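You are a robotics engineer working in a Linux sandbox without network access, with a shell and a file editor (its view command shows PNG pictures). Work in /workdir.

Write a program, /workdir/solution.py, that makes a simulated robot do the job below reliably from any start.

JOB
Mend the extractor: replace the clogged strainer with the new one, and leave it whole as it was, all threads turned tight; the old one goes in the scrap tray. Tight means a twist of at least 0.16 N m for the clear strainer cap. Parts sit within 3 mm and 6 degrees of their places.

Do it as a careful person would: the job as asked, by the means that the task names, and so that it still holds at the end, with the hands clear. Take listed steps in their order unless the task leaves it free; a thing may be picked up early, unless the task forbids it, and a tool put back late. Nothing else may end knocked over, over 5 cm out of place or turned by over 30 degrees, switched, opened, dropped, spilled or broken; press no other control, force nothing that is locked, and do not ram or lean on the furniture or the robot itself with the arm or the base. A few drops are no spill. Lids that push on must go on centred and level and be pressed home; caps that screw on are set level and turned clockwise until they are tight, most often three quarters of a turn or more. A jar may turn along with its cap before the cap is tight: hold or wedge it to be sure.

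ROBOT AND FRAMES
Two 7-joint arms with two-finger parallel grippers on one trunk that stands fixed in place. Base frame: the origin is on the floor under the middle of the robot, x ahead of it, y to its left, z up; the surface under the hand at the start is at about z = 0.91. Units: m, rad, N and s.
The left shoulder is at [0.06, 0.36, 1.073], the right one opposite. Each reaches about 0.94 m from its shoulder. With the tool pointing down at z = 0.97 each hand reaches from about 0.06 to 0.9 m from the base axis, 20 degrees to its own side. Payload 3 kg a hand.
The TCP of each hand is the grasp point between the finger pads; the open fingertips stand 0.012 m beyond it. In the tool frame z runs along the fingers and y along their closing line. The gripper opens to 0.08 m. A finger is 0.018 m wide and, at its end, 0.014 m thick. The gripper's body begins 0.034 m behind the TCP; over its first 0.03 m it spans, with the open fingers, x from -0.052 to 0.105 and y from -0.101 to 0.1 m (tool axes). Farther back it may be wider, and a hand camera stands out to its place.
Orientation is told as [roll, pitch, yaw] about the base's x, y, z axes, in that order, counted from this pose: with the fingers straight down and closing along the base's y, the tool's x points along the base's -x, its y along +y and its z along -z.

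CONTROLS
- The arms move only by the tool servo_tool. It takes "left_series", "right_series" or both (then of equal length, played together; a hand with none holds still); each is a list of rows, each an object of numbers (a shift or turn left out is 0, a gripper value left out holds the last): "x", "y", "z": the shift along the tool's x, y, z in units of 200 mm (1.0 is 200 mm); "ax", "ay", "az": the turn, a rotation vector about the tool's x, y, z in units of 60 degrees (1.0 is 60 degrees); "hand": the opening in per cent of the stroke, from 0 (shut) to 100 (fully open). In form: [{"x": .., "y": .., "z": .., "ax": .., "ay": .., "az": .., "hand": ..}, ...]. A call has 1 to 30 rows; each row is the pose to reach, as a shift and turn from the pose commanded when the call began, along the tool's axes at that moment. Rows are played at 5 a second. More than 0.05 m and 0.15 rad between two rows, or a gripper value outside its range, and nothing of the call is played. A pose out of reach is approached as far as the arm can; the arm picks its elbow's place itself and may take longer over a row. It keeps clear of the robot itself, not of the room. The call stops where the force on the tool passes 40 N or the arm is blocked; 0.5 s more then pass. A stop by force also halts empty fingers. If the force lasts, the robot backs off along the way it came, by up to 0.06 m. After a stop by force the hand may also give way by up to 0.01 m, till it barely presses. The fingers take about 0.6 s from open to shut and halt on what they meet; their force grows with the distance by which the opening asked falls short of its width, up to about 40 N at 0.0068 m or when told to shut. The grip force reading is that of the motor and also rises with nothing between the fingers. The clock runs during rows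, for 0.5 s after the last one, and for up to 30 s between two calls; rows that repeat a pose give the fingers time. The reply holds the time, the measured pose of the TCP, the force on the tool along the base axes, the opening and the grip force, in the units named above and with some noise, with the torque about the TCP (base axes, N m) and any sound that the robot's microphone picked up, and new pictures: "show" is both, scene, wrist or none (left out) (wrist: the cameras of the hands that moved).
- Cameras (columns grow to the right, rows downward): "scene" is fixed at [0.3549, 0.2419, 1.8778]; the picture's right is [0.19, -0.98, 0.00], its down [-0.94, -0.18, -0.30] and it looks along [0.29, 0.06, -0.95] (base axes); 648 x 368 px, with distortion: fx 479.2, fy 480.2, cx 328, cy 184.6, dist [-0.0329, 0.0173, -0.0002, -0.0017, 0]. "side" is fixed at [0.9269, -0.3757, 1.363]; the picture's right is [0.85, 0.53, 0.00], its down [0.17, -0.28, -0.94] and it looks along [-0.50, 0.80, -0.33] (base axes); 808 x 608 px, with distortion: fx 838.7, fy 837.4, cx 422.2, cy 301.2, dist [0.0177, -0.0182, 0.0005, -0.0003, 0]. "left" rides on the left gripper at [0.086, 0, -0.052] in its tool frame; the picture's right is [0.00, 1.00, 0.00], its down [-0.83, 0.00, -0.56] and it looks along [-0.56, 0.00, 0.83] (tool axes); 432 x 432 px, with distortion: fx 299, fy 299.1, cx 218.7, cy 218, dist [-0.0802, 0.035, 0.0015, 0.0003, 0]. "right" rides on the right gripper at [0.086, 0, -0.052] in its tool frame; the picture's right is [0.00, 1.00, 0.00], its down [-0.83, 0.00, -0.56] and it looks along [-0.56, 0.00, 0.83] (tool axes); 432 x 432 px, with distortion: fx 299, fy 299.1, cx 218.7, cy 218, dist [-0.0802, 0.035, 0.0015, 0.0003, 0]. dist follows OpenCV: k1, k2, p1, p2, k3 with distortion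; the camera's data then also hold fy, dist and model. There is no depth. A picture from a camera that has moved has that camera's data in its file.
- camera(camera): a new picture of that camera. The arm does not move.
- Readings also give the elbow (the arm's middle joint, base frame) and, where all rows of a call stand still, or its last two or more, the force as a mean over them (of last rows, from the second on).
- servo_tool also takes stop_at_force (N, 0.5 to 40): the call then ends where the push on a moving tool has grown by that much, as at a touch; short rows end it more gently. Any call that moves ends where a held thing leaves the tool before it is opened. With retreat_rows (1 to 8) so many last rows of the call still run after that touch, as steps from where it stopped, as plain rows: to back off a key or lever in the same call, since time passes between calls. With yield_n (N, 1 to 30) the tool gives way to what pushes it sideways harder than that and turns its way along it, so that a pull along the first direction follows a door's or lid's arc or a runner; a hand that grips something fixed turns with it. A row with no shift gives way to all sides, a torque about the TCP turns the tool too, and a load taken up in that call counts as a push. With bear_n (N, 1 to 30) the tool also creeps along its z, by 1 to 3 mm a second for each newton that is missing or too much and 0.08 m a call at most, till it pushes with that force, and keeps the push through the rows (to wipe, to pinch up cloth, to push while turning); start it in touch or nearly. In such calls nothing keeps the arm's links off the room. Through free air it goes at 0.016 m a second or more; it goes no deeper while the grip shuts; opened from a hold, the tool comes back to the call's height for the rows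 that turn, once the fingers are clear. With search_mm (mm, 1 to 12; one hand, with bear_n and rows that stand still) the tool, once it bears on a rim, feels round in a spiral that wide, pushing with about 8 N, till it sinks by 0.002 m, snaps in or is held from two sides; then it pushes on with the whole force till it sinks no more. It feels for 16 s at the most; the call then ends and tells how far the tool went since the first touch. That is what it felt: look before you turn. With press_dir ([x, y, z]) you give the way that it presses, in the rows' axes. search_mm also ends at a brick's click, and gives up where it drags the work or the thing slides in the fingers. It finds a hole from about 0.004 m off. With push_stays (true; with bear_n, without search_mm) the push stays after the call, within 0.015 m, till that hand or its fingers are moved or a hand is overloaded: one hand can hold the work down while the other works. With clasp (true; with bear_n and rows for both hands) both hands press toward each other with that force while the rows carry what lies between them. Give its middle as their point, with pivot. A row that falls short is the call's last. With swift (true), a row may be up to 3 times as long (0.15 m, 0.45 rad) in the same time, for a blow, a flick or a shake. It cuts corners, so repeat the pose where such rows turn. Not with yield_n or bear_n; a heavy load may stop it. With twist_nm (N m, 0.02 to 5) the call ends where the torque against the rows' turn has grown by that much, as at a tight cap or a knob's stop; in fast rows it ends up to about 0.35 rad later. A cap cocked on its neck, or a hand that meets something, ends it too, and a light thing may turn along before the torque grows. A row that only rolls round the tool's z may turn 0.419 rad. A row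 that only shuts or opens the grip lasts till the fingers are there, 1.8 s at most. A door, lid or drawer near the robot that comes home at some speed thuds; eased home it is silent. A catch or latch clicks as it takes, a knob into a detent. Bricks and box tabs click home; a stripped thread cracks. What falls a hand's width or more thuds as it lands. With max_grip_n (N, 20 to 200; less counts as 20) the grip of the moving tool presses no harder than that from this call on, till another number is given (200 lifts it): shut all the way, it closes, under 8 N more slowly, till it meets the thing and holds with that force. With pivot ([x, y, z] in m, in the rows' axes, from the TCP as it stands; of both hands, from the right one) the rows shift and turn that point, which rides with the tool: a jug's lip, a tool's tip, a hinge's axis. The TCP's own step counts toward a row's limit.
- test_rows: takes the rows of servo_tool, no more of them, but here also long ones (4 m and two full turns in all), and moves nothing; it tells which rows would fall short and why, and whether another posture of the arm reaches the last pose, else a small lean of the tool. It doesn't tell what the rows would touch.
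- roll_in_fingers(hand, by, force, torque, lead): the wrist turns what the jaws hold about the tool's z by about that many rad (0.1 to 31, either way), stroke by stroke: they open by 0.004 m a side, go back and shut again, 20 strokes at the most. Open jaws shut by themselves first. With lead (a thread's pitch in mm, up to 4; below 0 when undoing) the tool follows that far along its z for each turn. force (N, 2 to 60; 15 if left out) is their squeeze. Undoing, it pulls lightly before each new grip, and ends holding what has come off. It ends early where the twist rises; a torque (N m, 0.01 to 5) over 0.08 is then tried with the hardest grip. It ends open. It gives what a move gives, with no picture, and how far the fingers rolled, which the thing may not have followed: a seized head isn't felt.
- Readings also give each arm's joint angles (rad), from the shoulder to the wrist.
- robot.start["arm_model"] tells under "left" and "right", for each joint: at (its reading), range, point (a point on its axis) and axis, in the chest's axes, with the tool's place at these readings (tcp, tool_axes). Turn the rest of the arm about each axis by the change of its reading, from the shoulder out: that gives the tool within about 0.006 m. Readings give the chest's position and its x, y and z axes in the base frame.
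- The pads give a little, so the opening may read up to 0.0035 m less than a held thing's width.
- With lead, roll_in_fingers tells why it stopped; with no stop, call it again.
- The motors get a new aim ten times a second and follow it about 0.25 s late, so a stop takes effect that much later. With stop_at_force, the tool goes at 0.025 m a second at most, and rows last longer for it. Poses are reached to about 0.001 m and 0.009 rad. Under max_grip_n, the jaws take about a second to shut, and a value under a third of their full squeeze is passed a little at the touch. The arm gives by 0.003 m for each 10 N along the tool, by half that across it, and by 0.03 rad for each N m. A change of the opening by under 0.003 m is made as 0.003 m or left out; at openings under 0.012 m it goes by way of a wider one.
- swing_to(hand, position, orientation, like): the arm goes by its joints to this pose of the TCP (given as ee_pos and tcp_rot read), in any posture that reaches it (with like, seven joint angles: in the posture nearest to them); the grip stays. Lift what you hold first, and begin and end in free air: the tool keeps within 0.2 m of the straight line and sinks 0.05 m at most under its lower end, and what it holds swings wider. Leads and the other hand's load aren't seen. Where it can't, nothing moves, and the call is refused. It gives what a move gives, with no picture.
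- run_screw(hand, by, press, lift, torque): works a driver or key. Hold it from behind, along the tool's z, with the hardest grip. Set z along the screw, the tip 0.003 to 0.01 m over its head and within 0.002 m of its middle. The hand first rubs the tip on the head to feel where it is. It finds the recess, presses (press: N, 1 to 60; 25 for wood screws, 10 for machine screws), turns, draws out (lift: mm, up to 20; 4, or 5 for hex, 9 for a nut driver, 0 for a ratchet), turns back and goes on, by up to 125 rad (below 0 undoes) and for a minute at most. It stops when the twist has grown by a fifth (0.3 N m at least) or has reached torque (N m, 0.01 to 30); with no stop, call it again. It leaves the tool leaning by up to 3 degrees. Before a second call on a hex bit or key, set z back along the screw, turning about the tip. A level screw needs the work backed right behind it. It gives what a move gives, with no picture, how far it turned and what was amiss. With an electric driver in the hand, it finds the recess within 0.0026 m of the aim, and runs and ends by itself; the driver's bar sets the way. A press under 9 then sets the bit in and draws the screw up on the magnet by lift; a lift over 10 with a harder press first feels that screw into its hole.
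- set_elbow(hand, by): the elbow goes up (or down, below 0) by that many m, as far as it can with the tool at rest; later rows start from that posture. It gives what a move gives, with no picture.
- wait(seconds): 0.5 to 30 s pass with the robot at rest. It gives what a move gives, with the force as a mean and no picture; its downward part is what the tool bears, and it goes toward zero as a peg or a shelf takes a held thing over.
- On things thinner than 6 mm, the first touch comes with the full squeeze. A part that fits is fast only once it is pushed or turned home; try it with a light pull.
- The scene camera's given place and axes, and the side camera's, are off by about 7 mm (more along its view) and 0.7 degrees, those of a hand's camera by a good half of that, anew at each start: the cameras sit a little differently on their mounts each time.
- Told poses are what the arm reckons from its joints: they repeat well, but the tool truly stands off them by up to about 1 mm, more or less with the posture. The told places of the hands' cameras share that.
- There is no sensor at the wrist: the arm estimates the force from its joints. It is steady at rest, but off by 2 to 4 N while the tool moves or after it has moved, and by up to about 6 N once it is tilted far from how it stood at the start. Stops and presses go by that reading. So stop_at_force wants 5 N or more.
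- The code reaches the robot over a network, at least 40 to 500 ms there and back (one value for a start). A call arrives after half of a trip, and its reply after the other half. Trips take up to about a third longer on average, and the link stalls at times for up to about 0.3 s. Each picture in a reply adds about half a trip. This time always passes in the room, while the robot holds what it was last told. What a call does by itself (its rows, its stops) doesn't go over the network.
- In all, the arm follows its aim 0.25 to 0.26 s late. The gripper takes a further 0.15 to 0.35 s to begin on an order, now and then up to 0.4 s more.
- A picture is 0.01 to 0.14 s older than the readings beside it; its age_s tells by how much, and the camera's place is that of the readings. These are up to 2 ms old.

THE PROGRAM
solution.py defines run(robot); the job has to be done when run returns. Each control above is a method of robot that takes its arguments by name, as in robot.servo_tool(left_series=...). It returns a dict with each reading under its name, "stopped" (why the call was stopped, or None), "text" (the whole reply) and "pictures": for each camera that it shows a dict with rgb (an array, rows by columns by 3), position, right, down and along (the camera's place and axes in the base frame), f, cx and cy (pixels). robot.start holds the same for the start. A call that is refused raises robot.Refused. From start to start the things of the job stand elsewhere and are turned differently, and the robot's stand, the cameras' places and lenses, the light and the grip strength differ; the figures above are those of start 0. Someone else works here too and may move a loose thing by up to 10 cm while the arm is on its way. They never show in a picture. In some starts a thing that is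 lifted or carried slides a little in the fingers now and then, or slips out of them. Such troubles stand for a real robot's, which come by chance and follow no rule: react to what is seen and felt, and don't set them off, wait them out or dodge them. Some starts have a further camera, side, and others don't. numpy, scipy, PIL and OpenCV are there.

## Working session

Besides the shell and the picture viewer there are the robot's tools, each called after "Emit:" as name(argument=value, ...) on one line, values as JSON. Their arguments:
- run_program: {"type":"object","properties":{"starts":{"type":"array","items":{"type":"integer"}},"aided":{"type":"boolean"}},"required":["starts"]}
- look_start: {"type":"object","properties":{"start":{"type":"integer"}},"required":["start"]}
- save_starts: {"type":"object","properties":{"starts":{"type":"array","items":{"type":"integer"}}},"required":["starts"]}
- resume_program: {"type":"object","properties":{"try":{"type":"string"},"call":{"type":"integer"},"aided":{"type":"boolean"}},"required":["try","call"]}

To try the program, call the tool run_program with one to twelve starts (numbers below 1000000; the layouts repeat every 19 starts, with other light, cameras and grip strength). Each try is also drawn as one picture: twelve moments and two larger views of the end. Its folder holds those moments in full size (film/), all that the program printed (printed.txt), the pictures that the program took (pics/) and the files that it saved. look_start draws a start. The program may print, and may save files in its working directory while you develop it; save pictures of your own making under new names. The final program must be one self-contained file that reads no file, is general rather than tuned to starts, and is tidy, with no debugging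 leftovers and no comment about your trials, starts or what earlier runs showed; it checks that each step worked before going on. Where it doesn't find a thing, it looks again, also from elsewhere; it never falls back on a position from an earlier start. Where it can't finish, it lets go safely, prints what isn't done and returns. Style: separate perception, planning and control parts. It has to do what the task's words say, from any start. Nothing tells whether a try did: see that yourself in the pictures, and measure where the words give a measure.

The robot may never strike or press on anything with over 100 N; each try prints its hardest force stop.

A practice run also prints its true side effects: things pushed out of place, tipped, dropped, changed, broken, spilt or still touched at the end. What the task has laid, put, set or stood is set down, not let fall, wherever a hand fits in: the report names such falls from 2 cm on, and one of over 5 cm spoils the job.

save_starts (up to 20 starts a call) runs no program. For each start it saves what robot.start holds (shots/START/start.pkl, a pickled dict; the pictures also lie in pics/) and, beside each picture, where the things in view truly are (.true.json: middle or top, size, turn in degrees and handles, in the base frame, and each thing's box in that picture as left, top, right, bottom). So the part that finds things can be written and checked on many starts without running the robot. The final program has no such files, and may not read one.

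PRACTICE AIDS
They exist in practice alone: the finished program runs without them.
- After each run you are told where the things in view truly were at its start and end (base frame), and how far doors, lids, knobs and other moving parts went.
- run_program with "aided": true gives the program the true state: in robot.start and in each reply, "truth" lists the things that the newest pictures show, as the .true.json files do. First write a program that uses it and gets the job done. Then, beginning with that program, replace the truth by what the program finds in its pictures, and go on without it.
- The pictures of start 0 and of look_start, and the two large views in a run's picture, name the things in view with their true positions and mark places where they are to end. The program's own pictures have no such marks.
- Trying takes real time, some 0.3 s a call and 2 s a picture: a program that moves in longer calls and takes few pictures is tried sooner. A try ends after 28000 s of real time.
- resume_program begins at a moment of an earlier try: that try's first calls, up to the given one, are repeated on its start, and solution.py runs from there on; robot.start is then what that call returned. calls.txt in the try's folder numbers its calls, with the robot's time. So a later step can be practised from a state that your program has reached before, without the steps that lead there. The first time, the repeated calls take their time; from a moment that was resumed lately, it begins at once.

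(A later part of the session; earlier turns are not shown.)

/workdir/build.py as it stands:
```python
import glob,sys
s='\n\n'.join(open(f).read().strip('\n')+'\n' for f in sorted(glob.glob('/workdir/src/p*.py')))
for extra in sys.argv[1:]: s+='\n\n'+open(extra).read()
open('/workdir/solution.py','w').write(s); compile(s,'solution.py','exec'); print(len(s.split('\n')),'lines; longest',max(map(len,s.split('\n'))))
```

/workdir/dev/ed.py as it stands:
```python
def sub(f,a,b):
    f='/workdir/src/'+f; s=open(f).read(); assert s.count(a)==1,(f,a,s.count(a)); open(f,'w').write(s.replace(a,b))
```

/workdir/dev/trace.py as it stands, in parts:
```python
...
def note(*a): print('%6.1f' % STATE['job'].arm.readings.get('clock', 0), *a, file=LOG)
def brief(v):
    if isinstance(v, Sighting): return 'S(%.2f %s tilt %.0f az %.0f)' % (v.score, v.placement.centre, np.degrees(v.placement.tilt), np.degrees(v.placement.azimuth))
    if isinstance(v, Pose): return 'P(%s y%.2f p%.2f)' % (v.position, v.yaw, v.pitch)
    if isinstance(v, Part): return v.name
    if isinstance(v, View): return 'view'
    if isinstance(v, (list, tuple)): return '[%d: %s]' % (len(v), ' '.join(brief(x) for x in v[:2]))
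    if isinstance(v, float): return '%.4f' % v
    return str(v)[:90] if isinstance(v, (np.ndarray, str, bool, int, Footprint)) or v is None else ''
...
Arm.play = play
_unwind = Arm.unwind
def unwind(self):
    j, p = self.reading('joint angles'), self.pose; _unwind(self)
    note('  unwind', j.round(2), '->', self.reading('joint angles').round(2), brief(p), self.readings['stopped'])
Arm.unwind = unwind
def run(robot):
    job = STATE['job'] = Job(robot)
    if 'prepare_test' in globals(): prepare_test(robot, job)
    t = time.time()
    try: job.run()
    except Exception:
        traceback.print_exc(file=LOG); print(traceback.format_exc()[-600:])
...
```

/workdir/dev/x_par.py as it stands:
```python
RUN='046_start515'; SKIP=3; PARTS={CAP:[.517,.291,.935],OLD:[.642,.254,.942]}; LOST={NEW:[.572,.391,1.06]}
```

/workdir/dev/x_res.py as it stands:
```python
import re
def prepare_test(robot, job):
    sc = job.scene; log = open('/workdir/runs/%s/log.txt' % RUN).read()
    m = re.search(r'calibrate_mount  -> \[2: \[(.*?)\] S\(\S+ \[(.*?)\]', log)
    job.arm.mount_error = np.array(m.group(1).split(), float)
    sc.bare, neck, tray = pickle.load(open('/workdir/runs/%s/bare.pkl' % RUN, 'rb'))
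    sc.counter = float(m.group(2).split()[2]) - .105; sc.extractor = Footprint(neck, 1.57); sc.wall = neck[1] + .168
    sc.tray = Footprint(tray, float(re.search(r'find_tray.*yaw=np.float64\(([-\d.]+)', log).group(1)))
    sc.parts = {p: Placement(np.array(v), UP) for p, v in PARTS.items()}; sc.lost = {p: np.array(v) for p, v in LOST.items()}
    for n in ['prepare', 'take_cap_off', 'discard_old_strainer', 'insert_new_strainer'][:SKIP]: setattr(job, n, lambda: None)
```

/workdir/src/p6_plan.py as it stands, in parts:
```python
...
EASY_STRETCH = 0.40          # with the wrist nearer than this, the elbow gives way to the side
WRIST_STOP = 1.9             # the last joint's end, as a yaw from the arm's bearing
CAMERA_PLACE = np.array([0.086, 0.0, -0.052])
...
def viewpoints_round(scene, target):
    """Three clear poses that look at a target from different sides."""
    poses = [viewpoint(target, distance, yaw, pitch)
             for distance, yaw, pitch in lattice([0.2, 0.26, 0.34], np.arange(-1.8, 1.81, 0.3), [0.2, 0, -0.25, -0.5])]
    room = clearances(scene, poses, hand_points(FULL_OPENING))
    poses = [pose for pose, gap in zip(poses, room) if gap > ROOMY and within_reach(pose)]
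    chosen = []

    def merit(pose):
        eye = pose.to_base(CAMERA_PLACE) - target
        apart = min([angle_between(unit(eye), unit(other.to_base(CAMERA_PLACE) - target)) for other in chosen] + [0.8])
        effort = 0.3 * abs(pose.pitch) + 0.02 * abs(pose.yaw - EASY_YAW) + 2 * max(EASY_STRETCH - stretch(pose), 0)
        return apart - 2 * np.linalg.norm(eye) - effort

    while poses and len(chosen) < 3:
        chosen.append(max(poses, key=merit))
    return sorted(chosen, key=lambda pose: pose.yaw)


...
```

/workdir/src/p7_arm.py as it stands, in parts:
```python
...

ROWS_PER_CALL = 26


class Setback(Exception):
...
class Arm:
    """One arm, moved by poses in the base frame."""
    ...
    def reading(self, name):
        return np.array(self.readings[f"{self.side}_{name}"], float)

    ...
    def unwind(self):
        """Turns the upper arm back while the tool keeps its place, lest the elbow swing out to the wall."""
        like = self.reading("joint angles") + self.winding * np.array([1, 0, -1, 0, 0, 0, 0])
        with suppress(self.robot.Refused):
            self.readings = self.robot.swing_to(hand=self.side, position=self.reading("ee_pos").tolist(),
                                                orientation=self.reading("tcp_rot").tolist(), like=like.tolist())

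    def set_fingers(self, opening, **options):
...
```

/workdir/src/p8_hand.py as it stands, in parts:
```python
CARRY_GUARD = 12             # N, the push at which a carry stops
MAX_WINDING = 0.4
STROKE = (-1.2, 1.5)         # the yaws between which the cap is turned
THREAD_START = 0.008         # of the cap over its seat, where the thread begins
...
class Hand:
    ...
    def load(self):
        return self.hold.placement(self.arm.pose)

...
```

```bash
cd /workdir && cat > dev/t_swing.py <<'E'
import pickle, re, sys, glob, numpy as np
from scipy.spatial.transform import Rotation as R
np.set_printoptions(precision=3, suppress=True, linewidth=200)
m=pickle.load(open(sorted(glob.glob('/workdir/shots/*/start.pkl'))[0],'rb'))['arm_model']['left']
def fk(q):
    p=np.array(m['tcp'],float)
    for i in range(6,-1,-1):
        a=np.array(m['axis'][i]); o=np.array(m['point'][i]); p=o+R.from_rotvec(a/np.linalg.norm(a)*(q[i]-m['at'][i])).apply(p-o)
    return p+[0,0,1.073]
for f in sys.argv[1:]:
  for l in open(f):
    g=re.search(r'unwind \[(.*?)\] -> \[(.*?)\] (.*)',l)
    if g:
        a,b=(np.array(x.split(),float) for x in g.groups()[:2])
        d=np.array([fk(a+s*(b-a))-fk(a) for s in np.linspace(0,1,21)])
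        print('j3 %.2f->%.2f j2 %.2f'%(a[2],b[2],a[1]),'dev min',d.min(0),'max',d.max(0),g.group(3)[:48])
E
python3 dev/t_swing.py runs/047_start515/log.txt
```

```text
j3 1.44->-0.50 j2 -0.81 dev min [-0.065 -0.036 -0.001] max [0.001 0.015 0.185] P([0.6    0.3492 1.1306] y1.80 p-0.50) None
j3 -0.70->-0.09 j2 -0.16 dev min [-0.    -0.006  0.   ] max [0.002 0.    0.005] P([0.5762 0.4411 1.1536] y1.20 p0.00) None
j3 -0.58->-0.00 j2 0.28 dev min [-0.001 -0.001 -0.006] max [0.    0.    0.002] P([0.6597 0.3415 1.1306] y1.80 p-0.51) None
j3 -0.42->-0.07 j2 -0.16 dev min [ 0.     0.    -0.002] max [0.002 0.005 0.001] P([0.5698 0.4176 1.1297] y-1.49 p0.00) None
j3 1.43->-0.61 j2 -0.83 dev min [-0.071 -0.037  0.   ] max [0.    0.023 0.194] P([0.5994 0.3485 1.1301] y1.80 p-0.50) None
j3 -0.85->-0.12 j2 -0.19 dev min [-0.003  0.    -0.005] max [0.    0.002 0.006] P([0.5759 0.4417 1.1536] y1.20 p-0.00) None
j3 -0.54->-0.01 j2 0.27 dev min [-0.002 -0.007 -0.008] max [0. 0. 0.] P([0.6599 0.3428 1.13  ] y1.79 p-0.50) None
j3 1.43->-0.21 j2 -0.82 dev min [-0.059 -0.034  0.   ] max [0.    0.01  0.168] P([0.5992 0.3493 1.1313] y1.80 p-0.50) None
j3 -0.42->-0.03 j2 -0.13 dev min [-0.    -0.002  0.   ] max [0.    0.    0.002] P([0.5767 0.4426 1.1536] y1.20 p0.00) None
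j3 -0.58->-0.04 j2 0.28 dev min [-0.001  0.    -0.008] max [0.    0.002 0.   ] P([0.6612 0.3426 1.1295] y1.80 p-0.50) None
```

```bash
cd /workdir && cat > /tmp/e.py <<'E'
import sys; sys.path.insert(0,'dev')
from ed import sub
sub('p6_plan.py',"WRIST_STOP = 1.9             # the last joint's end, as a yaw from the arm's bearing","WRIST_STOP = 1.55            # the yaw from the arm's bearing that keeps the last joint off its end")
sub('p6_plan.py',"np.arange(-1.8, 1.81, 0.3)","np.arange(-2.1, 1.51, 0.3)")
E
python3 /tmp/e.py; python3 build.py dev/trace.py dev/x_par.py dev/x_res.py
```

```text
1860 lines; longest 235
```

Emit:
resume_program(try="046_start515", call=144)

```text
start 515: the program ran to its end; ended at 670 s after 141 calls; force stops 0; side effects: ex strainer on the floor; picture: runs/048_start515/film.png
truly, at the start (base frame, m): strainer middle [0.482, 0.391, 0.938], turned -5.0 degrees; clear strainer cap middle [0.63, 0.392, 1.02], turned -90.0 degrees; clogged strainer middle [0.63, 0.392, 1.013], turned -90.0 degrees; scrap top [0.645, 0.255, 0.914], turned -90.0 degrees; extractor middle [0.63, 0.435, 0.964], turned -90.0 degrees
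truly, at the end (base frame, m): clear strainer cap middle [0.517, 0.291, 0.935], turned -120.0 degrees; clogged strainer middle [0.642, 0.254, 0.942], turned -85.0 degrees; scrap top [0.645, 0.255, 0.914], turned -90.0 degrees; scrap tray middle [0.645, 0.255, 0.922], turned -90.0 degrees; medium measuring cylinder middle [0.95, 0.18, 1.01], turned -90.0 degrees; dirty beaker middle [0.78, -0.09, 0.946], turned -30.0 degrees; extractor middle [0.63, 0.435, 0.964], turned -90.0 degrees; kitchen scale tare button middle [0.914, 0.365, 0.929], slid to -0.0 (shut 0.0, open 0.002); top wide drawer middle [0.671, 0.225, 0.752], slid to 0.0 (shut 0.0, open 0.42)
truly, parts that move: kitchen scale tare button slides from 0 (shut) to 2 (open) mm: -0 at the start, -0 to -0 on the way, -0 at the end; top wide drawer slides from 0 (shut) to 420 (open) mm: 0 at the start, 0 to 0 on the way, 0 at the end
Setback: the new strainer was not found.
Setback: the new strainer was not found.
Setback: the new strainer was not found.
Not done: putting the new strainer in; screwing the cap on.
```

```bash
cd /workdir && L=$(ls -d runs/* | tail -1)/log.txt; python3 dev/t_swing.py $L; grep "elbow\|blocked" $L | cut -c1-200; grep -A3 "FORCED" runs/035_start411/log.txt | cut -c1-120 | head -3; awk '$2>312 && $2<320' runs/035_start411/calls.txt; echo "RUN='035_start411'; SKIP=3; PARTS={CAP:[.461,.363,.935],OLD:[.307,.335,.942]}; LOST={NEW:[.356,.485,1.04]}" > dev/x_par.py; python3 build.py dev/trace.py dev/x_par.py dev/x_res.py
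```

```text
j3 -0.47->-0.04 j2 -0.16 dev min [-0.    -0.008 -0.001] max [0.001 0.    0.002] P([0.5695 0.4167 1.1301] y-1.50 p0.00) None
 669.9 elbow-wall, j1, j3, j7: min [-0.2517 -0.236  -0.473  -1.583 ] max [-0.1736  0.506   0.351   1.937 ]
 309.3 FORCED DROP new strainer 0.45 P([0.3556 0.4846 1.0611] y0.20 p-0.09)
 316.3 recover  -> None | P([0.3556 0.4845 1.0611] y0.19 p-0.09) w 0.0513 F [-1.2 -1.2 -0.2] Tz 0.08  (2s)
 319.0   elbow [-1.347 -1.141  0.805] -> [-0.565 -0.799  0.152] [-0.0759  0.2591  1.352 ]
143 314.4 s wait
144 316.3 s servo_tool
145 316.9 s test_rows
146 319.0 s set_elbow
1860 lines; longest 235
```

```bash
cd /workdir; cat dev/x_par.py; python3 build.py dev/trace.py dev/x_par.py dev/x_res.py
```

```text
RUN='035_start411'; SKIP=3; PARTS={CAP:[.461,.363,.935],OLD:[.307,.335,.942]}; LOST={NEW:[.356,.485,1.04]}
1860 lines; longest 235
```

Emit:
resume_program(try="035_start411", call=144)

```text
start 411: the program ran to its end; ended at 1001 s after 271 calls; force stops 0; side effects: none; picture: runs/049_start411/film.png
truly, at the start (base frame, m): strainer middle [0.309, 0.481, 0.938], turned 180.0 degrees; clear strainer cap middle [0.43, 0.492, 1.02], turned -90.0 degrees; clogged strainer middle [0.43, 0.492, 1.013], turned -90.0 degrees; scrap top [0.311, 0.337, 0.914], turned -158.0 degrees; extractor middle [0.43, 0.535, 0.964], turned -90.0 degrees; scrap tray middle [0.311, 0.337, 0.922], turned -158.0 degrees; dirty beaker middle [0.58, 0.01, 0.946], turned -30.0 degrees
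truly, at the end (base frame, m): strainer middle [0.428, 0.491, 1.013], turned -173.0 degrees; clear strainer cap middle [0.429, 0.491, 1.02], turned 24.0 degrees; clogged strainer middle [0.307, 0.335, 0.942], turned -131.0 degrees; scrap top [0.311, 0.337, 0.914], turned -158.0 degrees; extractor middle [0.429, 0.534, 0.964], turned -91.0 degrees; scrap tray middle [0.311, 0.337, 0.922], turned -158.0 degrees; kitchen scale tare button middle [0.714, 0.465, 0.929], slid to -0.0 (shut 0.0, open 0.002); medium measuring cylinder middle [0.75, 0.28, 1.01], turned -90.0 degrees; kitchen scale middle [0.8, 0.52, 0.919], turned -90.0 degrees
truly, parts that move: kitchen scale tare button slides from 0 (shut) to 2 (open) mm: -0 at the start, -0 to -0 on the way, -0 at the end; top wide drawer slides from 0 (shut) to 420 (open) mm: 0 at the start, 0 to 0 on the way, 0 at the end
Setback: the new strainer has to be taken anew.
Setback: the new strainer has to be taken anew.
Setback: the cap is not where it was.
The extractor is mended.
```

```bash
cd /workdir && L=$(ls -d runs/* | tail -1)/log.txt; python3 dev/t_swing.py $L; grep "elbow\|blocked\| grip \| lower\|SETBACK" $L | cut -c1-170
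```

```text
j3 0.68->0.38 j2 -1.14 dev min [-0.003 -0.004  0.   ] max [0.003 0.    0.008] P([0.3551 0.4848 1.1309] y0.19 p-0.09) None
j3 0.70->0.40 j2 -1.25 dev min [-0.006 -0.002 -0.002] max [0.    0.    0.007] P([0.3483 0.3864 1.1308] y1.50 p-0.25) None
j3 -0.58->-0.30 j2 -1.32 dev min [-0.004 -0.003  0.   ] max [0.001 0.    0.006] P([0.2632 0.5006 1.1301] y-1.80 p0.01) None
j3 1.30->0.07 j2 -1.00 dev min [-0.06  -0.045  0.   ] max [0.001 0.005 0.167] P([0.5842 0.4512 1.1301] y-0.99 p0.22) None
j3 -0.82->-0.18 j2 -0.26 dev min [-0.001  0.     0.   ] max [0.001 0.001 0.009] P([0.5593 0.4215 1.1307] y-1.50 p0.00) None
j3 -0.69->-0.22 j2 -0.51 dev min [-0.004 -0.001 -0.   ] max [0.    0.    0.008] P([0.4906 0.4151 1.1313] y-2.10 p-0.00) None
j3 0.49->0.18 j2 -0.66 dev min [-0.003 -0.    -0.003] max [0.    0.    0.002] P([0.4419 0.3131 1.1306] y1.20 p-0.26) None
j3 -0.56->-0.17 j2 -0.51 dev min [-0.    -0.003  0.   ] max [0.003 0.    0.007] P([0.4761 0.3008 1.1309] y-2.10 p-0.00) None
j3 0.48->0.16 j2 -0.54 dev min [-0.    -0.002  0.   ] max [0.002 0.    0.006] P([0.4439 0.2291 1.1304] y1.20 p-0.25) None
j3 -0.45->-0.13 j2 -0.59 dev min [-0.001  0.     0.   ] max [0.001 0.001 0.005] P([0.4282 0.4915 1.1309] y-0.33 p-0.00) None
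 412.8 grip new strainer -> None | P([0.2413 0.4737 0.9262] y0.12 p0.20) w 0.0258 F [-1.2 -1.9  0.1] Tz -0.02 hold -0.0177 0.0002 1.788 foot -0.0159 (4s)
 460.2 lower  -> -0.0013 | P([0.5836 0.4503 0.9265] y-1.00 p0.21) w 0.0258 F [-0.9 -2.7  0.4] Tz -0.04 hold -0.0177 0.0002 1.788 foot -0.0158 (34s)
 532.3 grip new strainer -> None | P([0.5851 0.4488 0.9279] y-1.00 p-0.39) w 0.0258 F [-1.7 -1.1  0.2] Tz 0.24 hold -0.0139 0.0103 1.179 foot -0.0147 (4s)
 565.7 lower  -> -0.0017 | P([0.5633 0.3973 0.9544] y0.21 p1.13) w 0.0258 F [ 0.6 -2.5  1.5] Tz -0.21 hold -0.0137 0.0125 1.128 foot -0.0017 (21s)
 633.1 grip new strainer -> None | P([0.5619 0.3963 0.9554] y0.09 p-0.00) w 0.0270 F [-1.2 -1.7  0.4] Tz 0.15 hold -0.0001 0.0180 -0.000 foot -0.0010 (3s)
 661.3 lower  -> -0.0012 | P([0.4291 0.4917 1.0302] y0.21 p0.00) w 0.0270 F [-3.4 -0.8  1.1] Tz 0.13 hold -0.0001 0.0180 -0.000 foot 0.0738 (15s)
 780.6 grip cap -> None | P([0.463  0.2789 0.9497] y0.20 p0.00) w 0.0498 F [-2.  -2.4 -0.5] Tz 0.14 hold -0.0001 0.0144 0.000 foot -0.0001 (4s)
 812.9 lower  -> 0.0078 | P([0.4288 0.4916 1.0506] y1.50 p-0.00) w 0.0498 F [-1.  -0.2  0.8] Tz 0.22 hold -0.0001 0.0144 0.000 foot 0.1008 (17s)
1000.4 elbow-wall, j1, j3, j7: min [-0.6229 -1.932  -0.857  -2.327 ] max [-0.1638  0.805   1.637   1.702 ]
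```

```bash
cd /workdir && cat > /tmp/e.py <<'E'
import sys; sys.path.insert(0,'dev')
from ed import sub
sub('p7_arm.py','''        """Turns the upper arm back while the tool keeps its place, lest the elbow swing out to the wall."""
        like = self.reading("joint angles") + self.winding * np.array([1, 0, -1, 0, 0, 0, 0])
        with suppress(self.robot.Refused):
            self.readings = self.robot.swing_to(hand=self.side, position=self.reading("ee_pos").tolist(),
                                                orientation=self.reading("tcp_rot").tolist(), like=like.tolist())
''','''        """Turns the upper arm back, lest the elbow swing out to the wall. Small swings keep the tool in its place."""
        place = dict(position=self.reading("ee_pos").tolist(), orientation=self.reading("tcp_rot").tolist())
        for _ in range(int(abs(self.winding) / MAX_WINDING)):
            like = self.reading("joint angles") + np.clip(self.winding, -0.5, 0.5) * np.array([1, 0, -1, 0, 0, 0, 0])
            with suppress(self.robot.Refused):
                self.readings = self.robot.swing_to(hand=self.side, like=like.tolist(), **place)
''')
sub('p8_hand.py','MAX_WINDING = 0.4\n','')
sub('p7_arm.py','ROWS_PER_CALL = 26\n','ROWS_PER_CALL = 26\nMAX_WINDING = 0.4\n')
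sub('../dev/trace.py','''_unwind = Arm.unwind
def unwind(self):
    j, p = self.reading('joint angles'), self.pose; _unwind(self)
    note('  unwind', j.round(2), '->', self.reading('joint angles').round(2), brief(p), self.readings['stopped'])
''','''_unwind = Arm.unwind
class Spy:
    def __init__(self, arm): self.arm, self.real, self.Refused = arm, arm.robot, arm.robot.Refused
    def swing_to(self, **k):
        r = self.real.swing_to(**k)
        note('  unwind', self.arm.reading('joint angles').round(2), '->', np.round(r['left_joint angles'], 2), brief(self.arm.pose), r['stopped']); return r
def unwind(self):
    spy = self.robot = Spy(self)
    try: _unwind(self)
    finally: self.robot = spy.real
''')
E
python3 /tmp/e.py; awk 'length>120' src/*.py; python3 build.py dev/trace.py dev/x_par.py dev/x_res.py
```

```text
1867 lines; longest 235
```

Emit:
resume_program(try="035_start411", call=144)

```text
start 411: the program ran to its end; ended at 1002 s after 263 calls; force stops 0; side effects: none; picture: runs/050_start411/film.png
truly, at the start (base frame, m): strainer middle [0.309, 0.481, 0.938], turned 180.0 degrees; clear strainer cap middle [0.43, 0.492, 1.02], turned -90.0 degrees; clogged strainer middle [0.43, 0.492, 1.013], turned -90.0 degrees; scrap top [0.311, 0.337, 0.914], turned -158.0 degrees; extractor middle [0.43, 0.535, 0.964], turned -90.0 degrees; scrap tray middle [0.311, 0.337, 0.922], turned -158.0 degrees; dirty beaker middle [0.58, 0.01, 0.946], turned -30.0 degrees
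truly, at the end (base frame, m): strainer middle [0.428, 0.491, 1.013], turned -175.0 degrees; clear strainer cap middle [0.429, 0.491, 1.02], turned 25.0 degrees; clogged strainer middle [0.307, 0.335, 0.942], turned -131.0 degrees; scrap top [0.311, 0.337, 0.914], turned -158.0 degrees; extractor middle [0.429, 0.534, 0.964], turned -91.0 degrees; scrap tray middle [0.311, 0.337, 0.922], turned -158.0 degrees; kitchen scale tare button middle [0.714, 0.465, 0.929], slid to -0.0 (shut 0.0, open 0.002); medium measuring cylinder middle [0.75, 0.28, 1.01], turned -90.0 degrees; kitchen scale middle [0.8, 0.52, 0.919], turned -90.0 degrees
truly, parts that move: kitchen scale tare button slides from 0 (shut) to 2 (open) mm: -0 at the start, -0 to -0 on the way, -0 at the end; top wide drawer slides from 0 (shut) to 420 (open) mm: 0 at the start, 0 to 0 on the way, 0 at the end
Setback: a pose is out of reach.
Setback: the new strainer has to be taken anew.
Setback: the new strainer has to be taken anew.
Setback: the cap is not where it was.
The extractor is mended.
```

```bash
cd /workdir && L=$(ls -d runs/* | tail -1)/log.txt; python3 dev/t_swing.py $L; grep "elbow\|blocked\|SETBACK\|Traceback" $L | cut -c1-170
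```

```text
j3 0.68->0.47 j2 -1.14 dev min [-0.004 -0.001 -0.004] max [0.    0.002 0.003] P([0.3551 0.4847 1.1308] y0.19 p-0.09) None
j3 0.44->0.26 j2 -1.07 dev min [-0.003 -0.    -0.   ] max [0.    0.001 0.002] P([0.2819 0.362  1.2306] y-0.00 p0.20) None
j3 0.57->0.35 j2 -1.10 dev min [-0.004 -0.    -0.007] max [0. 0. 0.] P([0.3488 0.387  1.1301] y1.50 p-0.25) None
j3 -0.60->-0.45 j2 -1.35 dev min [-0.001 -0.002 -0.   ] max [0.002 0.    0.002] P([0.2631 0.5    1.1301] y-1.80 p-0.00) None
j3 -0.49->-0.28 j2 -1.20 dev min [-0.001 -0.     0.   ] max [0.001 0.002 0.003] P([0.2415 0.4728 1.1311] y0.11 p0.20) None
j3 -0.47->-0.03 j2 -0.06 dev min [-0.    -0.001  0.   ] max [0.    0.    0.004] P([0.591  0.4623 1.1306] y-1.50 p0.00) None
j3 -0.61->-0.18 j2 -0.18 dev min [-0.001  0.     0.   ] max [0.    0.006 0.003] P([0.5685 0.4184 1.1306] y-2.10 p0.00) None
j3 -0.65->-0.32 j2 -0.50 dev min [-0.001  0.    -0.005] max [0.    0.004 0.003] P([0.4908 0.414  1.1303] y-2.10 p0.01) None
j3 0.40->0.14 j2 -0.63 dev min [-0.    -0.003  0.   ] max [0.003 0.    0.004] P([0.4411 0.3126 1.1307] y1.20 p-0.25) None
j3 -0.60->-0.28 j2 -0.53 dev min [-0.002 -0.004 -0.004] max [0.    0.    0.002] P([0.4761 0.3008 1.1303] y-2.10 p-0.01) None
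j3 0.40->0.16 j2 -0.52 dev min [-0.001 -0.005  0.   ] max [0.    0.    0.003] P([0.4446 0.2286 1.1306] y1.21 p-0.25) None
j3 -0.49->-0.15 j2 -0.61 dev min [-0.001  0.    -0.003] max [0.    0.001 0.003] P([0.4277 0.4912 1.1308] y-0.34 p-0.01) None
1001.8 elbow-wall, j1, j3, j7: min [-0.5658 -1.384  -0.871  -2.173 ] max [-0.1488  0.852   0.684   1.698 ]
```

```bash
cd /workdir && python3 build.py && cp solution.py dev/sol_051.py && md5sum solution.py && python3 - <<'E'
import ast,re
s=open('solution.py').read(); t=ast.parse(s)
names=[n.name for n in ast.walk(t) if isinstance(n,(ast.FunctionDef,ast.ClassDef))]+[x.id for n in t.body if isinstance(n,ast.Assign) for tg in n.targets for x in ast.walk(tg) if isinstance(x,ast.Name)]+[a.asname or a.name for n in t.body if isinstance(n,(ast.Import,ast.ImportFrom)) for a in n.names]
print('unused:',[n for n in set(names) if len(re.findall(r'\b'+n+r'\b',s))<2])
print('suspicious:',re.findall(r'.*(?:pickle|truth|\bopen\(|/workdir|TODO|debug).*',s))
E
```

```text
1791 lines; longest 119
41ce42c71a8435a9b89054d6e3448fb6  solution.py
unused: []
suspicious: []
```

Emit:
run_program(starts=[521,522,523,524,525,526,527,528,529,530])

```text
start 521: the program ran to its end; ended at 481 s after 220 calls; force stops 0; side effects: none; picture: runs/051_start521/film.png
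truly, at the start (base frame, m): strainer middle [0.628, 0.35, 0.938], turned -93.0 degrees; clear strainer cap middle [0.73, 0.392, 1.02], turned -90.0 degrees; clogged strainer middle [0.73, 0.392, 1.013], turned -90.0 degrees; scrap top [0.669, 0.19, 0.914], turned -44.0 degrees; scrap tray middle [0.669, 0.19, 0.922], turned -44.0 degrees
truly, at the end (base frame, m): strainer middle [0.731, 0.392, 1.013], turned -88.0 degrees; clear strainer cap middle [0.73, 0.392, 1.02], turned -42.0 degrees; clogged strainer middle [0.669, 0.189, 0.942], turned -132.0 degrees; scrap top [0.669, 0.19, 0.914], turned -44.0 degrees; extractor middle [0.73, 0.435, 0.964], turned -90.0 degrees; scrap tray middle [0.669, 0.19, 0.922], turned -44.0 degrees; medium measuring cylinder middle [1.05, 0.18, 1.01], turned -90.0 degrees; top wide drawer middle [0.772, 0.225, 0.752], slid to 0.0 (shut 0.0, open 0.42); kitchen scale middle [1.1, 0.42, 0.919], turned -90.0 degrees
truly, parts that move: kitchen scale tare button slides from 0 (shut) to 2 (open) mm: -0 at the start, -0 to -0 on the way, -0 at the end; top wide drawer slides from 0 (shut) to 420 (open) mm: 0 at the start, 0 to 0 on the way, 0 at the end; middle wide drawer slides from 0 (shut) to 420 (open) mm: 0 at the start, 0 to 0 on the way, 0 at the end
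The extractor is mended.

start 522: the program ran to its end; ended at 614 s after 267 calls; force stops 0; side effects: none; picture: runs/051_start522/film.png
truly, at the start (base frame, m): strainer middle [0.563, 0.304, 0.938], turned -124.0 degrees; clear strainer cap middle [0.68, 0.442, 1.02], turned -90.0 degrees; clogged strainer middle [0.68, 0.442, 1.013], turned -90.0 degrees; scrap top [0.661, 0.31, 0.914], turned -105.0 degrees; extractor middle [0.68, 0.485, 0.964], turned -90.0 degrees; scrap tray middle [0.661, 0.31, 0.922], turned -105.0 degrees
truly, at the end (base frame, m): strainer middle [0.68, 0.442, 1.013], turned -125.0 degrees; clear strainer cap middle [0.679, 0.442, 1.02], turned -41.0 degrees; clogged strainer middle [0.659, 0.307, 0.942], turned -97.0 degrees; scrap top [0.661, 0.31, 0.914], turned -105.0 degrees; extractor middle [0.68, 0.485, 0.964], turned -90.0 degrees; scrap tray middle [0.661, 0.31, 0.922], turned -105.0 degrees; kitchen scale tare button middle [0.964, 0.415, 0.929], slid to -0.0 (shut 0.0, open 0.002); medium measuring cylinder middle [1.0, 0.23, 1.01], turned -90.0 degrees; top wide drawer middle [0.721, 0.275, 0.752], slid to 0.0 (shut 0.0, open 0.42); kitchen scale middle [1.05, 0.47, 0.919], turned -90.0 degrees
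truly, parts that move: kitchen scale tare button slides from 0 (shut) to 2 (open) mm: -0 at the start, -0 to -0 on the way, -0 at the end; top wide drawer slides from 0 (shut) to 420 (open) mm: 0 at the start, 0 to 0 on the way, 0 at the end; middle wide drawer slides from 0 (shut) to 420 (open) mm: 0 at the start, 0 to 0 on the way, 0 at the end
The extractor is mended.

start 523: the program ran to its end; ended at 629 s after 388 calls; force stops 0; side effects: none; picture: runs/051_start523/film.png
truly, at the start (base frame, m): strainer middle [0.515, 0.299, 0.938], turned -125.0 degrees; clear strainer cap middle [0.63, 0.442, 1.02], turned -90.0 degrees; clogged strainer middle [0.63, 0.442, 1.013], turned -90.0 degrees; scrap top [0.645, 0.305, 0.914], turned -90.0 degrees; extractor middle [0.63, 0.485, 0.964], turned -90.0 degrees; scrap tray middle [0.645, 0.305, 0.922], turned -90.0 degrees; dirty beaker middle [0.78, -0.04, 0.946], turned -30.0 degrees
truly, at the end (base frame, m): strainer middle [0.629, 0.442, 1.013], turned -129.0 degrees; clear strainer cap middle [0.63, 0.442, 1.02], turned -41.0 degrees; clogged strainer middle [0.642, 0.304, 0.942], turned -86.0 degrees; scrap top [0.645, 0.305, 0.914], turned -90.0 degrees; extractor middle [0.63, 0.485, 0.964], turned -90.0 degrees; scrap tray middle [0.645, 0.305, 0.922], turned -90.0 degrees; kitchen scale tare button middle [0.914, 0.415, 0.929], slid to -0.0 (shut 0.0, open 0.002); medium measuring cylinder middle [0.95, 0.23, 1.01], turned -90.0 degrees; top wide drawer middle [0.671, 0.275, 0.752], slid to 0.0 (shut 0.0, open 0.42); kitchen scale middle [1.0, 0.47, 0.919], turned -90.0 degrees
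truly, parts that move: kitchen scale tare button slides from 0 (shut) to 2 (open) mm: -0 at the start, -0 to -0 on the way, -0 at the end; top wide drawer slides from 0 (shut) to 420 (open) mm: 0 at the start, 0 to 0 on the way, 0 at the end; middle wide drawer slides from 0 (shut) to 420 (open) mm: 0 at the start, 0 to 0 on the way, 0 at the end
Setback: the arm stopped: stopped in row 2 (left hand): the held thing left the tool; the commanded pose is now the measured one.
The extractor is mended.

start 524: the program ran to its end; ended at 498 s after 221 calls; force stops 0; side effects: none; picture: runs/051_start524/film.png
truly, at the start (base frame, m): strainer middle [0.622, 0.25, 0.938], turned -68.0 degrees; clear strainer cap middle [0.73, 0.392, 1.02], turned -90.0 degrees; clogged strainer middle [0.73, 0.392, 1.013], turned -90.0 degrees; scrap top [0.73, 0.256, 0.914], turned 46.0 degrees; extractor middle [0.73, 0.435, 0.964], turned -90.0 degrees
truly, at the end (base frame, m): strainer middle [0.73, 0.39, 1.013], turned -67.0 degrees; clear strainer cap middle [0.73, 0.391, 1.02], turned -39.0 degrees; clogged strainer middle [0.727, 0.25, 0.942], turned -92.0 degrees; scrap top [0.73, 0.256, 0.914], turned 46.0 degrees; extractor middle [0.73, 0.434, 0.964], turned -90.0 degrees; scrap tray middle [0.73, 0.256, 0.922], turned 46.0 degrees; kitchen scale tare button middle [1.014, 0.365, 0.929], slid to -0.0 (shut 0.0, open 0.002); medium measuring cylinder middle [1.05, 0.18, 1.01], turned -90.0 degrees; top wide drawer middle [0.772, 0.225, 0.752], slid to 0.0 (shut 0.0, open 0.42); kitchen scale middle [1.1, 0.42, 0.919], turned -90.0 degrees
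truly, parts that move: kitchen scale tare button slides from 0 (shut) to 2 (open) mm: -0 at the start, -0 to -0 on the way, -0 at the end; top wide drawer slides from 0 (shut) to 420 (open) mm: 0 at the start, 0 to 0 on the way, 0 at the end; middle wide drawer slides from 0 (shut) to 420 (open) mm: 0 at the start, 0 to 0 on the way, 0 at the end
The extractor is mended.

start 525: the program ran to its end; ended at 519 s after 238 calls; force stops 0; side effects: none; picture: runs/051_start525/film.png
truly, at the start (base frame, m): strainer middle [0.309, 0.481, 0.938], turned 180.0 degrees; clear strainer cap middle [0.43, 0.492, 1.02], turned -90.0 degrees; clogged strainer middle [0.43, 0.492, 1.013], turned -90.0 degrees; scrap top [0.311, 0.337, 0.914], turned -158.0 degrees; extractor middle [0.43, 0.535, 0.964], turned -90.0 degrees; dirty beaker middle [0.58, 0.01, 0.946], turned -30.0 degrees; scrap tray middle [0.311, 0.337, 0.922], turned -158.0 degrees
truly, at the end (base frame, m): strainer middle [0.43, 0.492, 1.013], turned -180.0 degrees; clear strainer cap middle [0.43, 0.492, 1.02], turned -41.0 degrees; clogged strainer middle [0.306, 0.337, 0.942], turned -131.0 degrees; scrap top [0.311, 0.337, 0.914], turned -158.0 degrees; extractor middle [0.43, 0.535, 0.964], turned -90.0 degrees; scrap tray middle [0.311, 0.337, 0.922], turned -158.0 degrees; kitchen scale tare button middle [0.714, 0.465, 0.929], slid to -0.0 (shut 0.0, open 0.002); medium measuring cylinder middle [0.75, 0.28, 1.01], turned -90.0 degrees; kitchen scale middle [0.8, 0.52, 0.919], turned -90.0 degrees
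truly, parts that move: kitchen scale tare button slides from 0 (shut) to 2 (open) mm: -0 at the start, -0 to -0 on the way, -0 at the end; middle wide drawer slides from 0 (shut) to 420 (open) mm: 0 at the start, 0 to 0 on the way, 0 at the end; top wide drawer slides from 0 (shut) to 420 (open) mm: 0 at the start, 0 to 0 on the way, 0 at the end
The extractor is mended.

start 526: the program ran to its end; ended at 597 s after 262 calls; force stops 0; side effects: none; picture: runs/051_start526/film.png
truly, at the start (base frame, m): strainer middle [0.606, 0.339, 0.938], turned 9.0 degrees; clear strainer cap middle [0.73, 0.392, 1.02], turned -90.0 degrees; clogged strainer middle [0.73, 0.392, 1.013], turned -90.0 degrees; scrap top [0.745, 0.255, 0.914], turned -90.0 degrees
truly, at the end (base frame, m): strainer middle [0.73, 0.392, 1.013], turned -2.0 degrees; clear strainer cap middle [0.729, 0.392, 1.02], turned -42.0 degrees; clogged strainer middle [0.744, 0.253, 0.942], turned -85.0 degrees; scrap top [0.745, 0.255, 0.914], turned -90.0 degrees; extractor middle [0.73, 0.435, 0.964], turned -91.0 degrees; scrap tray middle [0.745, 0.255, 0.922], turned -90.0 degrees; kitchen scale tare button middle [1.014, 0.365, 0.929], slid to -0.0 (shut 0.0, open 0.002); medium measuring cylinder middle [1.05, 0.18, 1.01], turned -90.0 degrees; top wide drawer middle [0.771, 0.225, 0.752], slid to 0.0 (shut 0.0, open 0.42); kitchen scale middle [1.1, 0.42, 0.919], turned -90.0 degrees
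truly, parts that move: kitchen scale tare button slides from 0 (shut) to 2 (open) mm: -0 at the start, -0 to -0 on the way, -0 at the end; top wide drawer slides from 0 (shut) to 420 (open) mm: 0 at the start, 0 to 0 on the way, 0 at the end; middle wide drawer slides from 0 (shut) to 420 (open) mm: 0 at the start, 0 to 0 on the way, 0 at the end
The extractor is mended.

start 527: the program ran to its end; ended at 492 s after 232 calls; force stops 0; side effects: none; picture: runs/051_start527/film.png
truly, at the start (base frame, m): strainer middle [0.599, 0.389, 0.938], turned 163.0 degrees; clear strainer cap middle [0.73, 0.392, 1.02], turned -90.0 degrees; clogged strainer middle [0.73, 0.392, 1.013], turned -90.0 degrees; scrap top [0.676, 0.235, 0.914], turned 107.0 degrees; scrap tray middle [0.676, 0.235, 0.922], turned 107.0 degrees; extractor middle [0.73, 0.435, 0.964], turned -90.0 degrees
truly, at the end (base frame, m): strainer middle [0.73, 0.391, 1.013], turned 175.0 degrees; clear strainer cap middle [0.73, 0.391, 1.02], turned -40.0 degrees; clogged strainer middle [0.673, 0.232, 0.942], turned -142.0 degrees; scrap top [0.676, 0.235, 0.914], turned 107.0 degrees; extractor middle [0.73, 0.434, 0.964], turned -90.0 degrees; scrap tray middle [0.676, 0.235, 0.922], turned 107.0 degrees; kitchen scale tare button middle [1.014, 0.365, 0.929], slid to -0.0 (shut 0.0, open 0.002); medium measuring cylinder middle [1.05, 0.18, 1.01], turned -90.0 degrees; top wide drawer middle [0.772, 0.225, 0.752], slid to 0.0 (shut 0.0, open 0.42); kitchen scale middle [1.1, 0.42, 0.919], turned -90.0 degrees
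truly, parts that move: kitchen scale tare button slides from 0 (shut) to 2 (open) mm: -0 at the start, -0 to -0 on the way, -0 at the end; top wide drawer slides from 0 (shut) to 420 (open) mm: 0 at the start, 0 to 0 on the way, 0 at the end; middle wide drawer slides from 0 (shut) to 420 (open) mm: 0 at the start, 0 to 0 on the way, 0 at the end
The extractor is mended.

start 528: the program ran to its end; ended at 523 s after 225 calls; force stops 0; side effects: none; picture: runs/051_start528/film.png
truly, at the start (base frame, m): strainer middle [0.615, 0.214, 0.938], turned 26.0 degrees; clear strainer cap middle [0.63, 0.392, 1.02], turned -90.0 degrees; clogged strainer middle [0.63, 0.392, 1.013], turned -90.0 degrees; scrap top [0.506, 0.198, 0.914], turned 84.0 degrees; scrap tray middle [0.506, 0.198, 0.922], turned 84.0 degrees; dirty beaker middle [0.78, -0.09, 0.946], turned -30.0 degrees; extractor middle [0.63, 0.435, 0.964], turned -90.0 degrees
truly, at the end (base frame, m): strainer middle [0.629, 0.391, 1.013], turned 24.0 degrees; clear strainer cap middle [0.63, 0.392, 1.02], turned -42.0 degrees; clogged strainer middle [0.504, 0.199, 0.942], turned -131.0 degrees; extractor middle [0.63, 0.435, 0.964], turned -90.0 degrees; scrap tray middle [0.506, 0.198, 0.922], turned 84.0 degrees; kitchen scale tare button middle [0.914, 0.365, 0.929], slid to -0.0 (shut 0.0, open 0.002); medium measuring cylinder middle [0.95, 0.18, 1.01], turned -90.0 degrees; top wide drawer middle [0.671, 0.225, 0.752], slid to 0.0 (shut 0.0, open 0.42); kitchen scale middle [1.0, 0.42, 0.919], turned -90.0 degrees
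truly, parts that move: kitchen scale tare button slides from 0 (shut) to 2 (open) mm: -0 at the start, -0 to -0 on the way, -0 at the end; top wide drawer slides from 0 (shut) to 420 (open) mm: 0 at the start, 0 to 0 on the way, 0 at the end; middle wide drawer slides from 0 (shut) to 420 (open) mm: 0 at the start, 0 to 0 on the way, 0 at the end
The extractor is mended.

start 529: the program ran to its end; ended at 535 s after 229 calls; force stops 0; side effects: none; picture: runs/051_start529/film.png
truly, at the start (base frame, m): strainer middle [0.611, 0.323, 0.938], turned 108.0 degrees; clear strainer cap middle [0.73, 0.392, 1.02], turned -90.0 degrees; clogged strainer middle [0.73, 0.392, 1.013], turned -90.0 degrees; scrap top [0.716, 0.255, 0.914], turned 116.0 degrees; scrap tray middle [0.716, 0.255, 0.922], turned 116.0 degrees
truly, at the end (base frame, m): strainer middle [0.731, 0.39, 1.013], turned 87.0 degrees; clear strainer cap middle [0.731, 0.391, 1.02], turned -42.0 degrees; clogged strainer middle [0.717, 0.256, 0.942], turned -91.0 degrees; scrap top [0.716, 0.255, 0.914], turned 116.0 degrees; extractor middle [0.731, 0.434, 0.964], turned -90.0 degrees; scrap tray middle [0.716, 0.255, 0.922], turned 116.0 degrees; kitchen scale tare button middle [1.014, 0.365, 0.929], slid to -0.0 (shut 0.0, open 0.002); top wide drawer middle [0.772, 0.225, 0.752], slid to 0.0 (shut 0.0, open 0.42); kitchen scale middle [1.1, 0.42, 0.919], turned -90.0 degrees
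truly, parts that move: kitchen scale tare button slides from 0 (shut) to 2 (open) mm: -0 at the start, -0 to -0 on the way, -0 at the end; top wide drawer slides from 0 (shut) to 420 (open) mm: 0 at the start, 0 to 0 on the way, 0 at the end; middle wide drawer slides from 0 (shut) to 420 (open) mm: 0 at the start, 0 to 0 on the way, 0 at the end
The extractor is mended.

start 530: the program ran to its end; ended at 502 s after 221 calls; force stops 0; side effects: none; picture: runs/051_start530/film.png
truly, at the start (base frame, m): strainer middle [0.612, 0.44, 0.938], turned -13.0 degrees; clear strainer cap middle [0.73, 0.392, 1.02], turned -90.0 degrees; clogged strainer middle [0.73, 0.392, 1.013], turned -90.0 degrees; scrap top [0.601, 0.272, 0.914], turned -174.0 degrees; scrap tray middle [0.601, 0.272, 0.922], turned -174.0 degrees
truly, at the end (base frame, m): strainer middle [0.729, 0.391, 1.013], turned -2.0 degrees; clear strainer cap middle [0.729, 0.391, 1.02], turned -40.0 degrees; clogged strainer middle [0.597, 0.272, 0.942], turned -131.0 degrees; scrap top [0.601, 0.272, 0.914], turned -174.0 degrees; extractor middle [0.729, 0.434, 0.964], turned -91.0 degrees; scrap tray middle [0.601, 0.272, 0.922], turned -174.0 degrees; kitchen scale tare button middle [1.014, 0.365, 0.929], slid to -0.0 (shut 0.0, open 0.002); medium measuring cylinder middle [1.05, 0.18, 1.01], turned -90.0 degrees; top wide drawer middle [0.772, 0.225, 0.752], slid to 0.0 (shut 0.0, open 0.42); kitchen scale middle [1.1, 0.42, 0.919], turned -90.0 degrees
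truly, parts that move: kitchen scale tare button slides from 0 (shut) to 2 (open) mm: -0 at the start, -0 to -0 on the way, -0 at the end; top wide drawer slides from 0 (shut) to 420 (open) mm: 0 at the start, 0 to 0 on the way, 0 at the end; middle wide drawer slides from 0 (shut) to 420 (open) mm: 0 at the start, 0 to 0 on the way, 0 at the end
The extractor is mended.
```

```bash
cd /workdir; md5sum solution.py dev/sol_051.py; wc -l solution.py; ls; ls tries 2>/dev/null | tail -15
```

```text
41ce42c71a8435a9b89054d6e3448fb6  solution.py
41ce42c71a8435a9b89054d6e3448fb6  dev/sol_051.py
1790 solution.py
build.py
dev
log.txt
mont.py
mont2.py
mt.py
pics
runs
shots
solution.py
src
start0
summ.py
v
```

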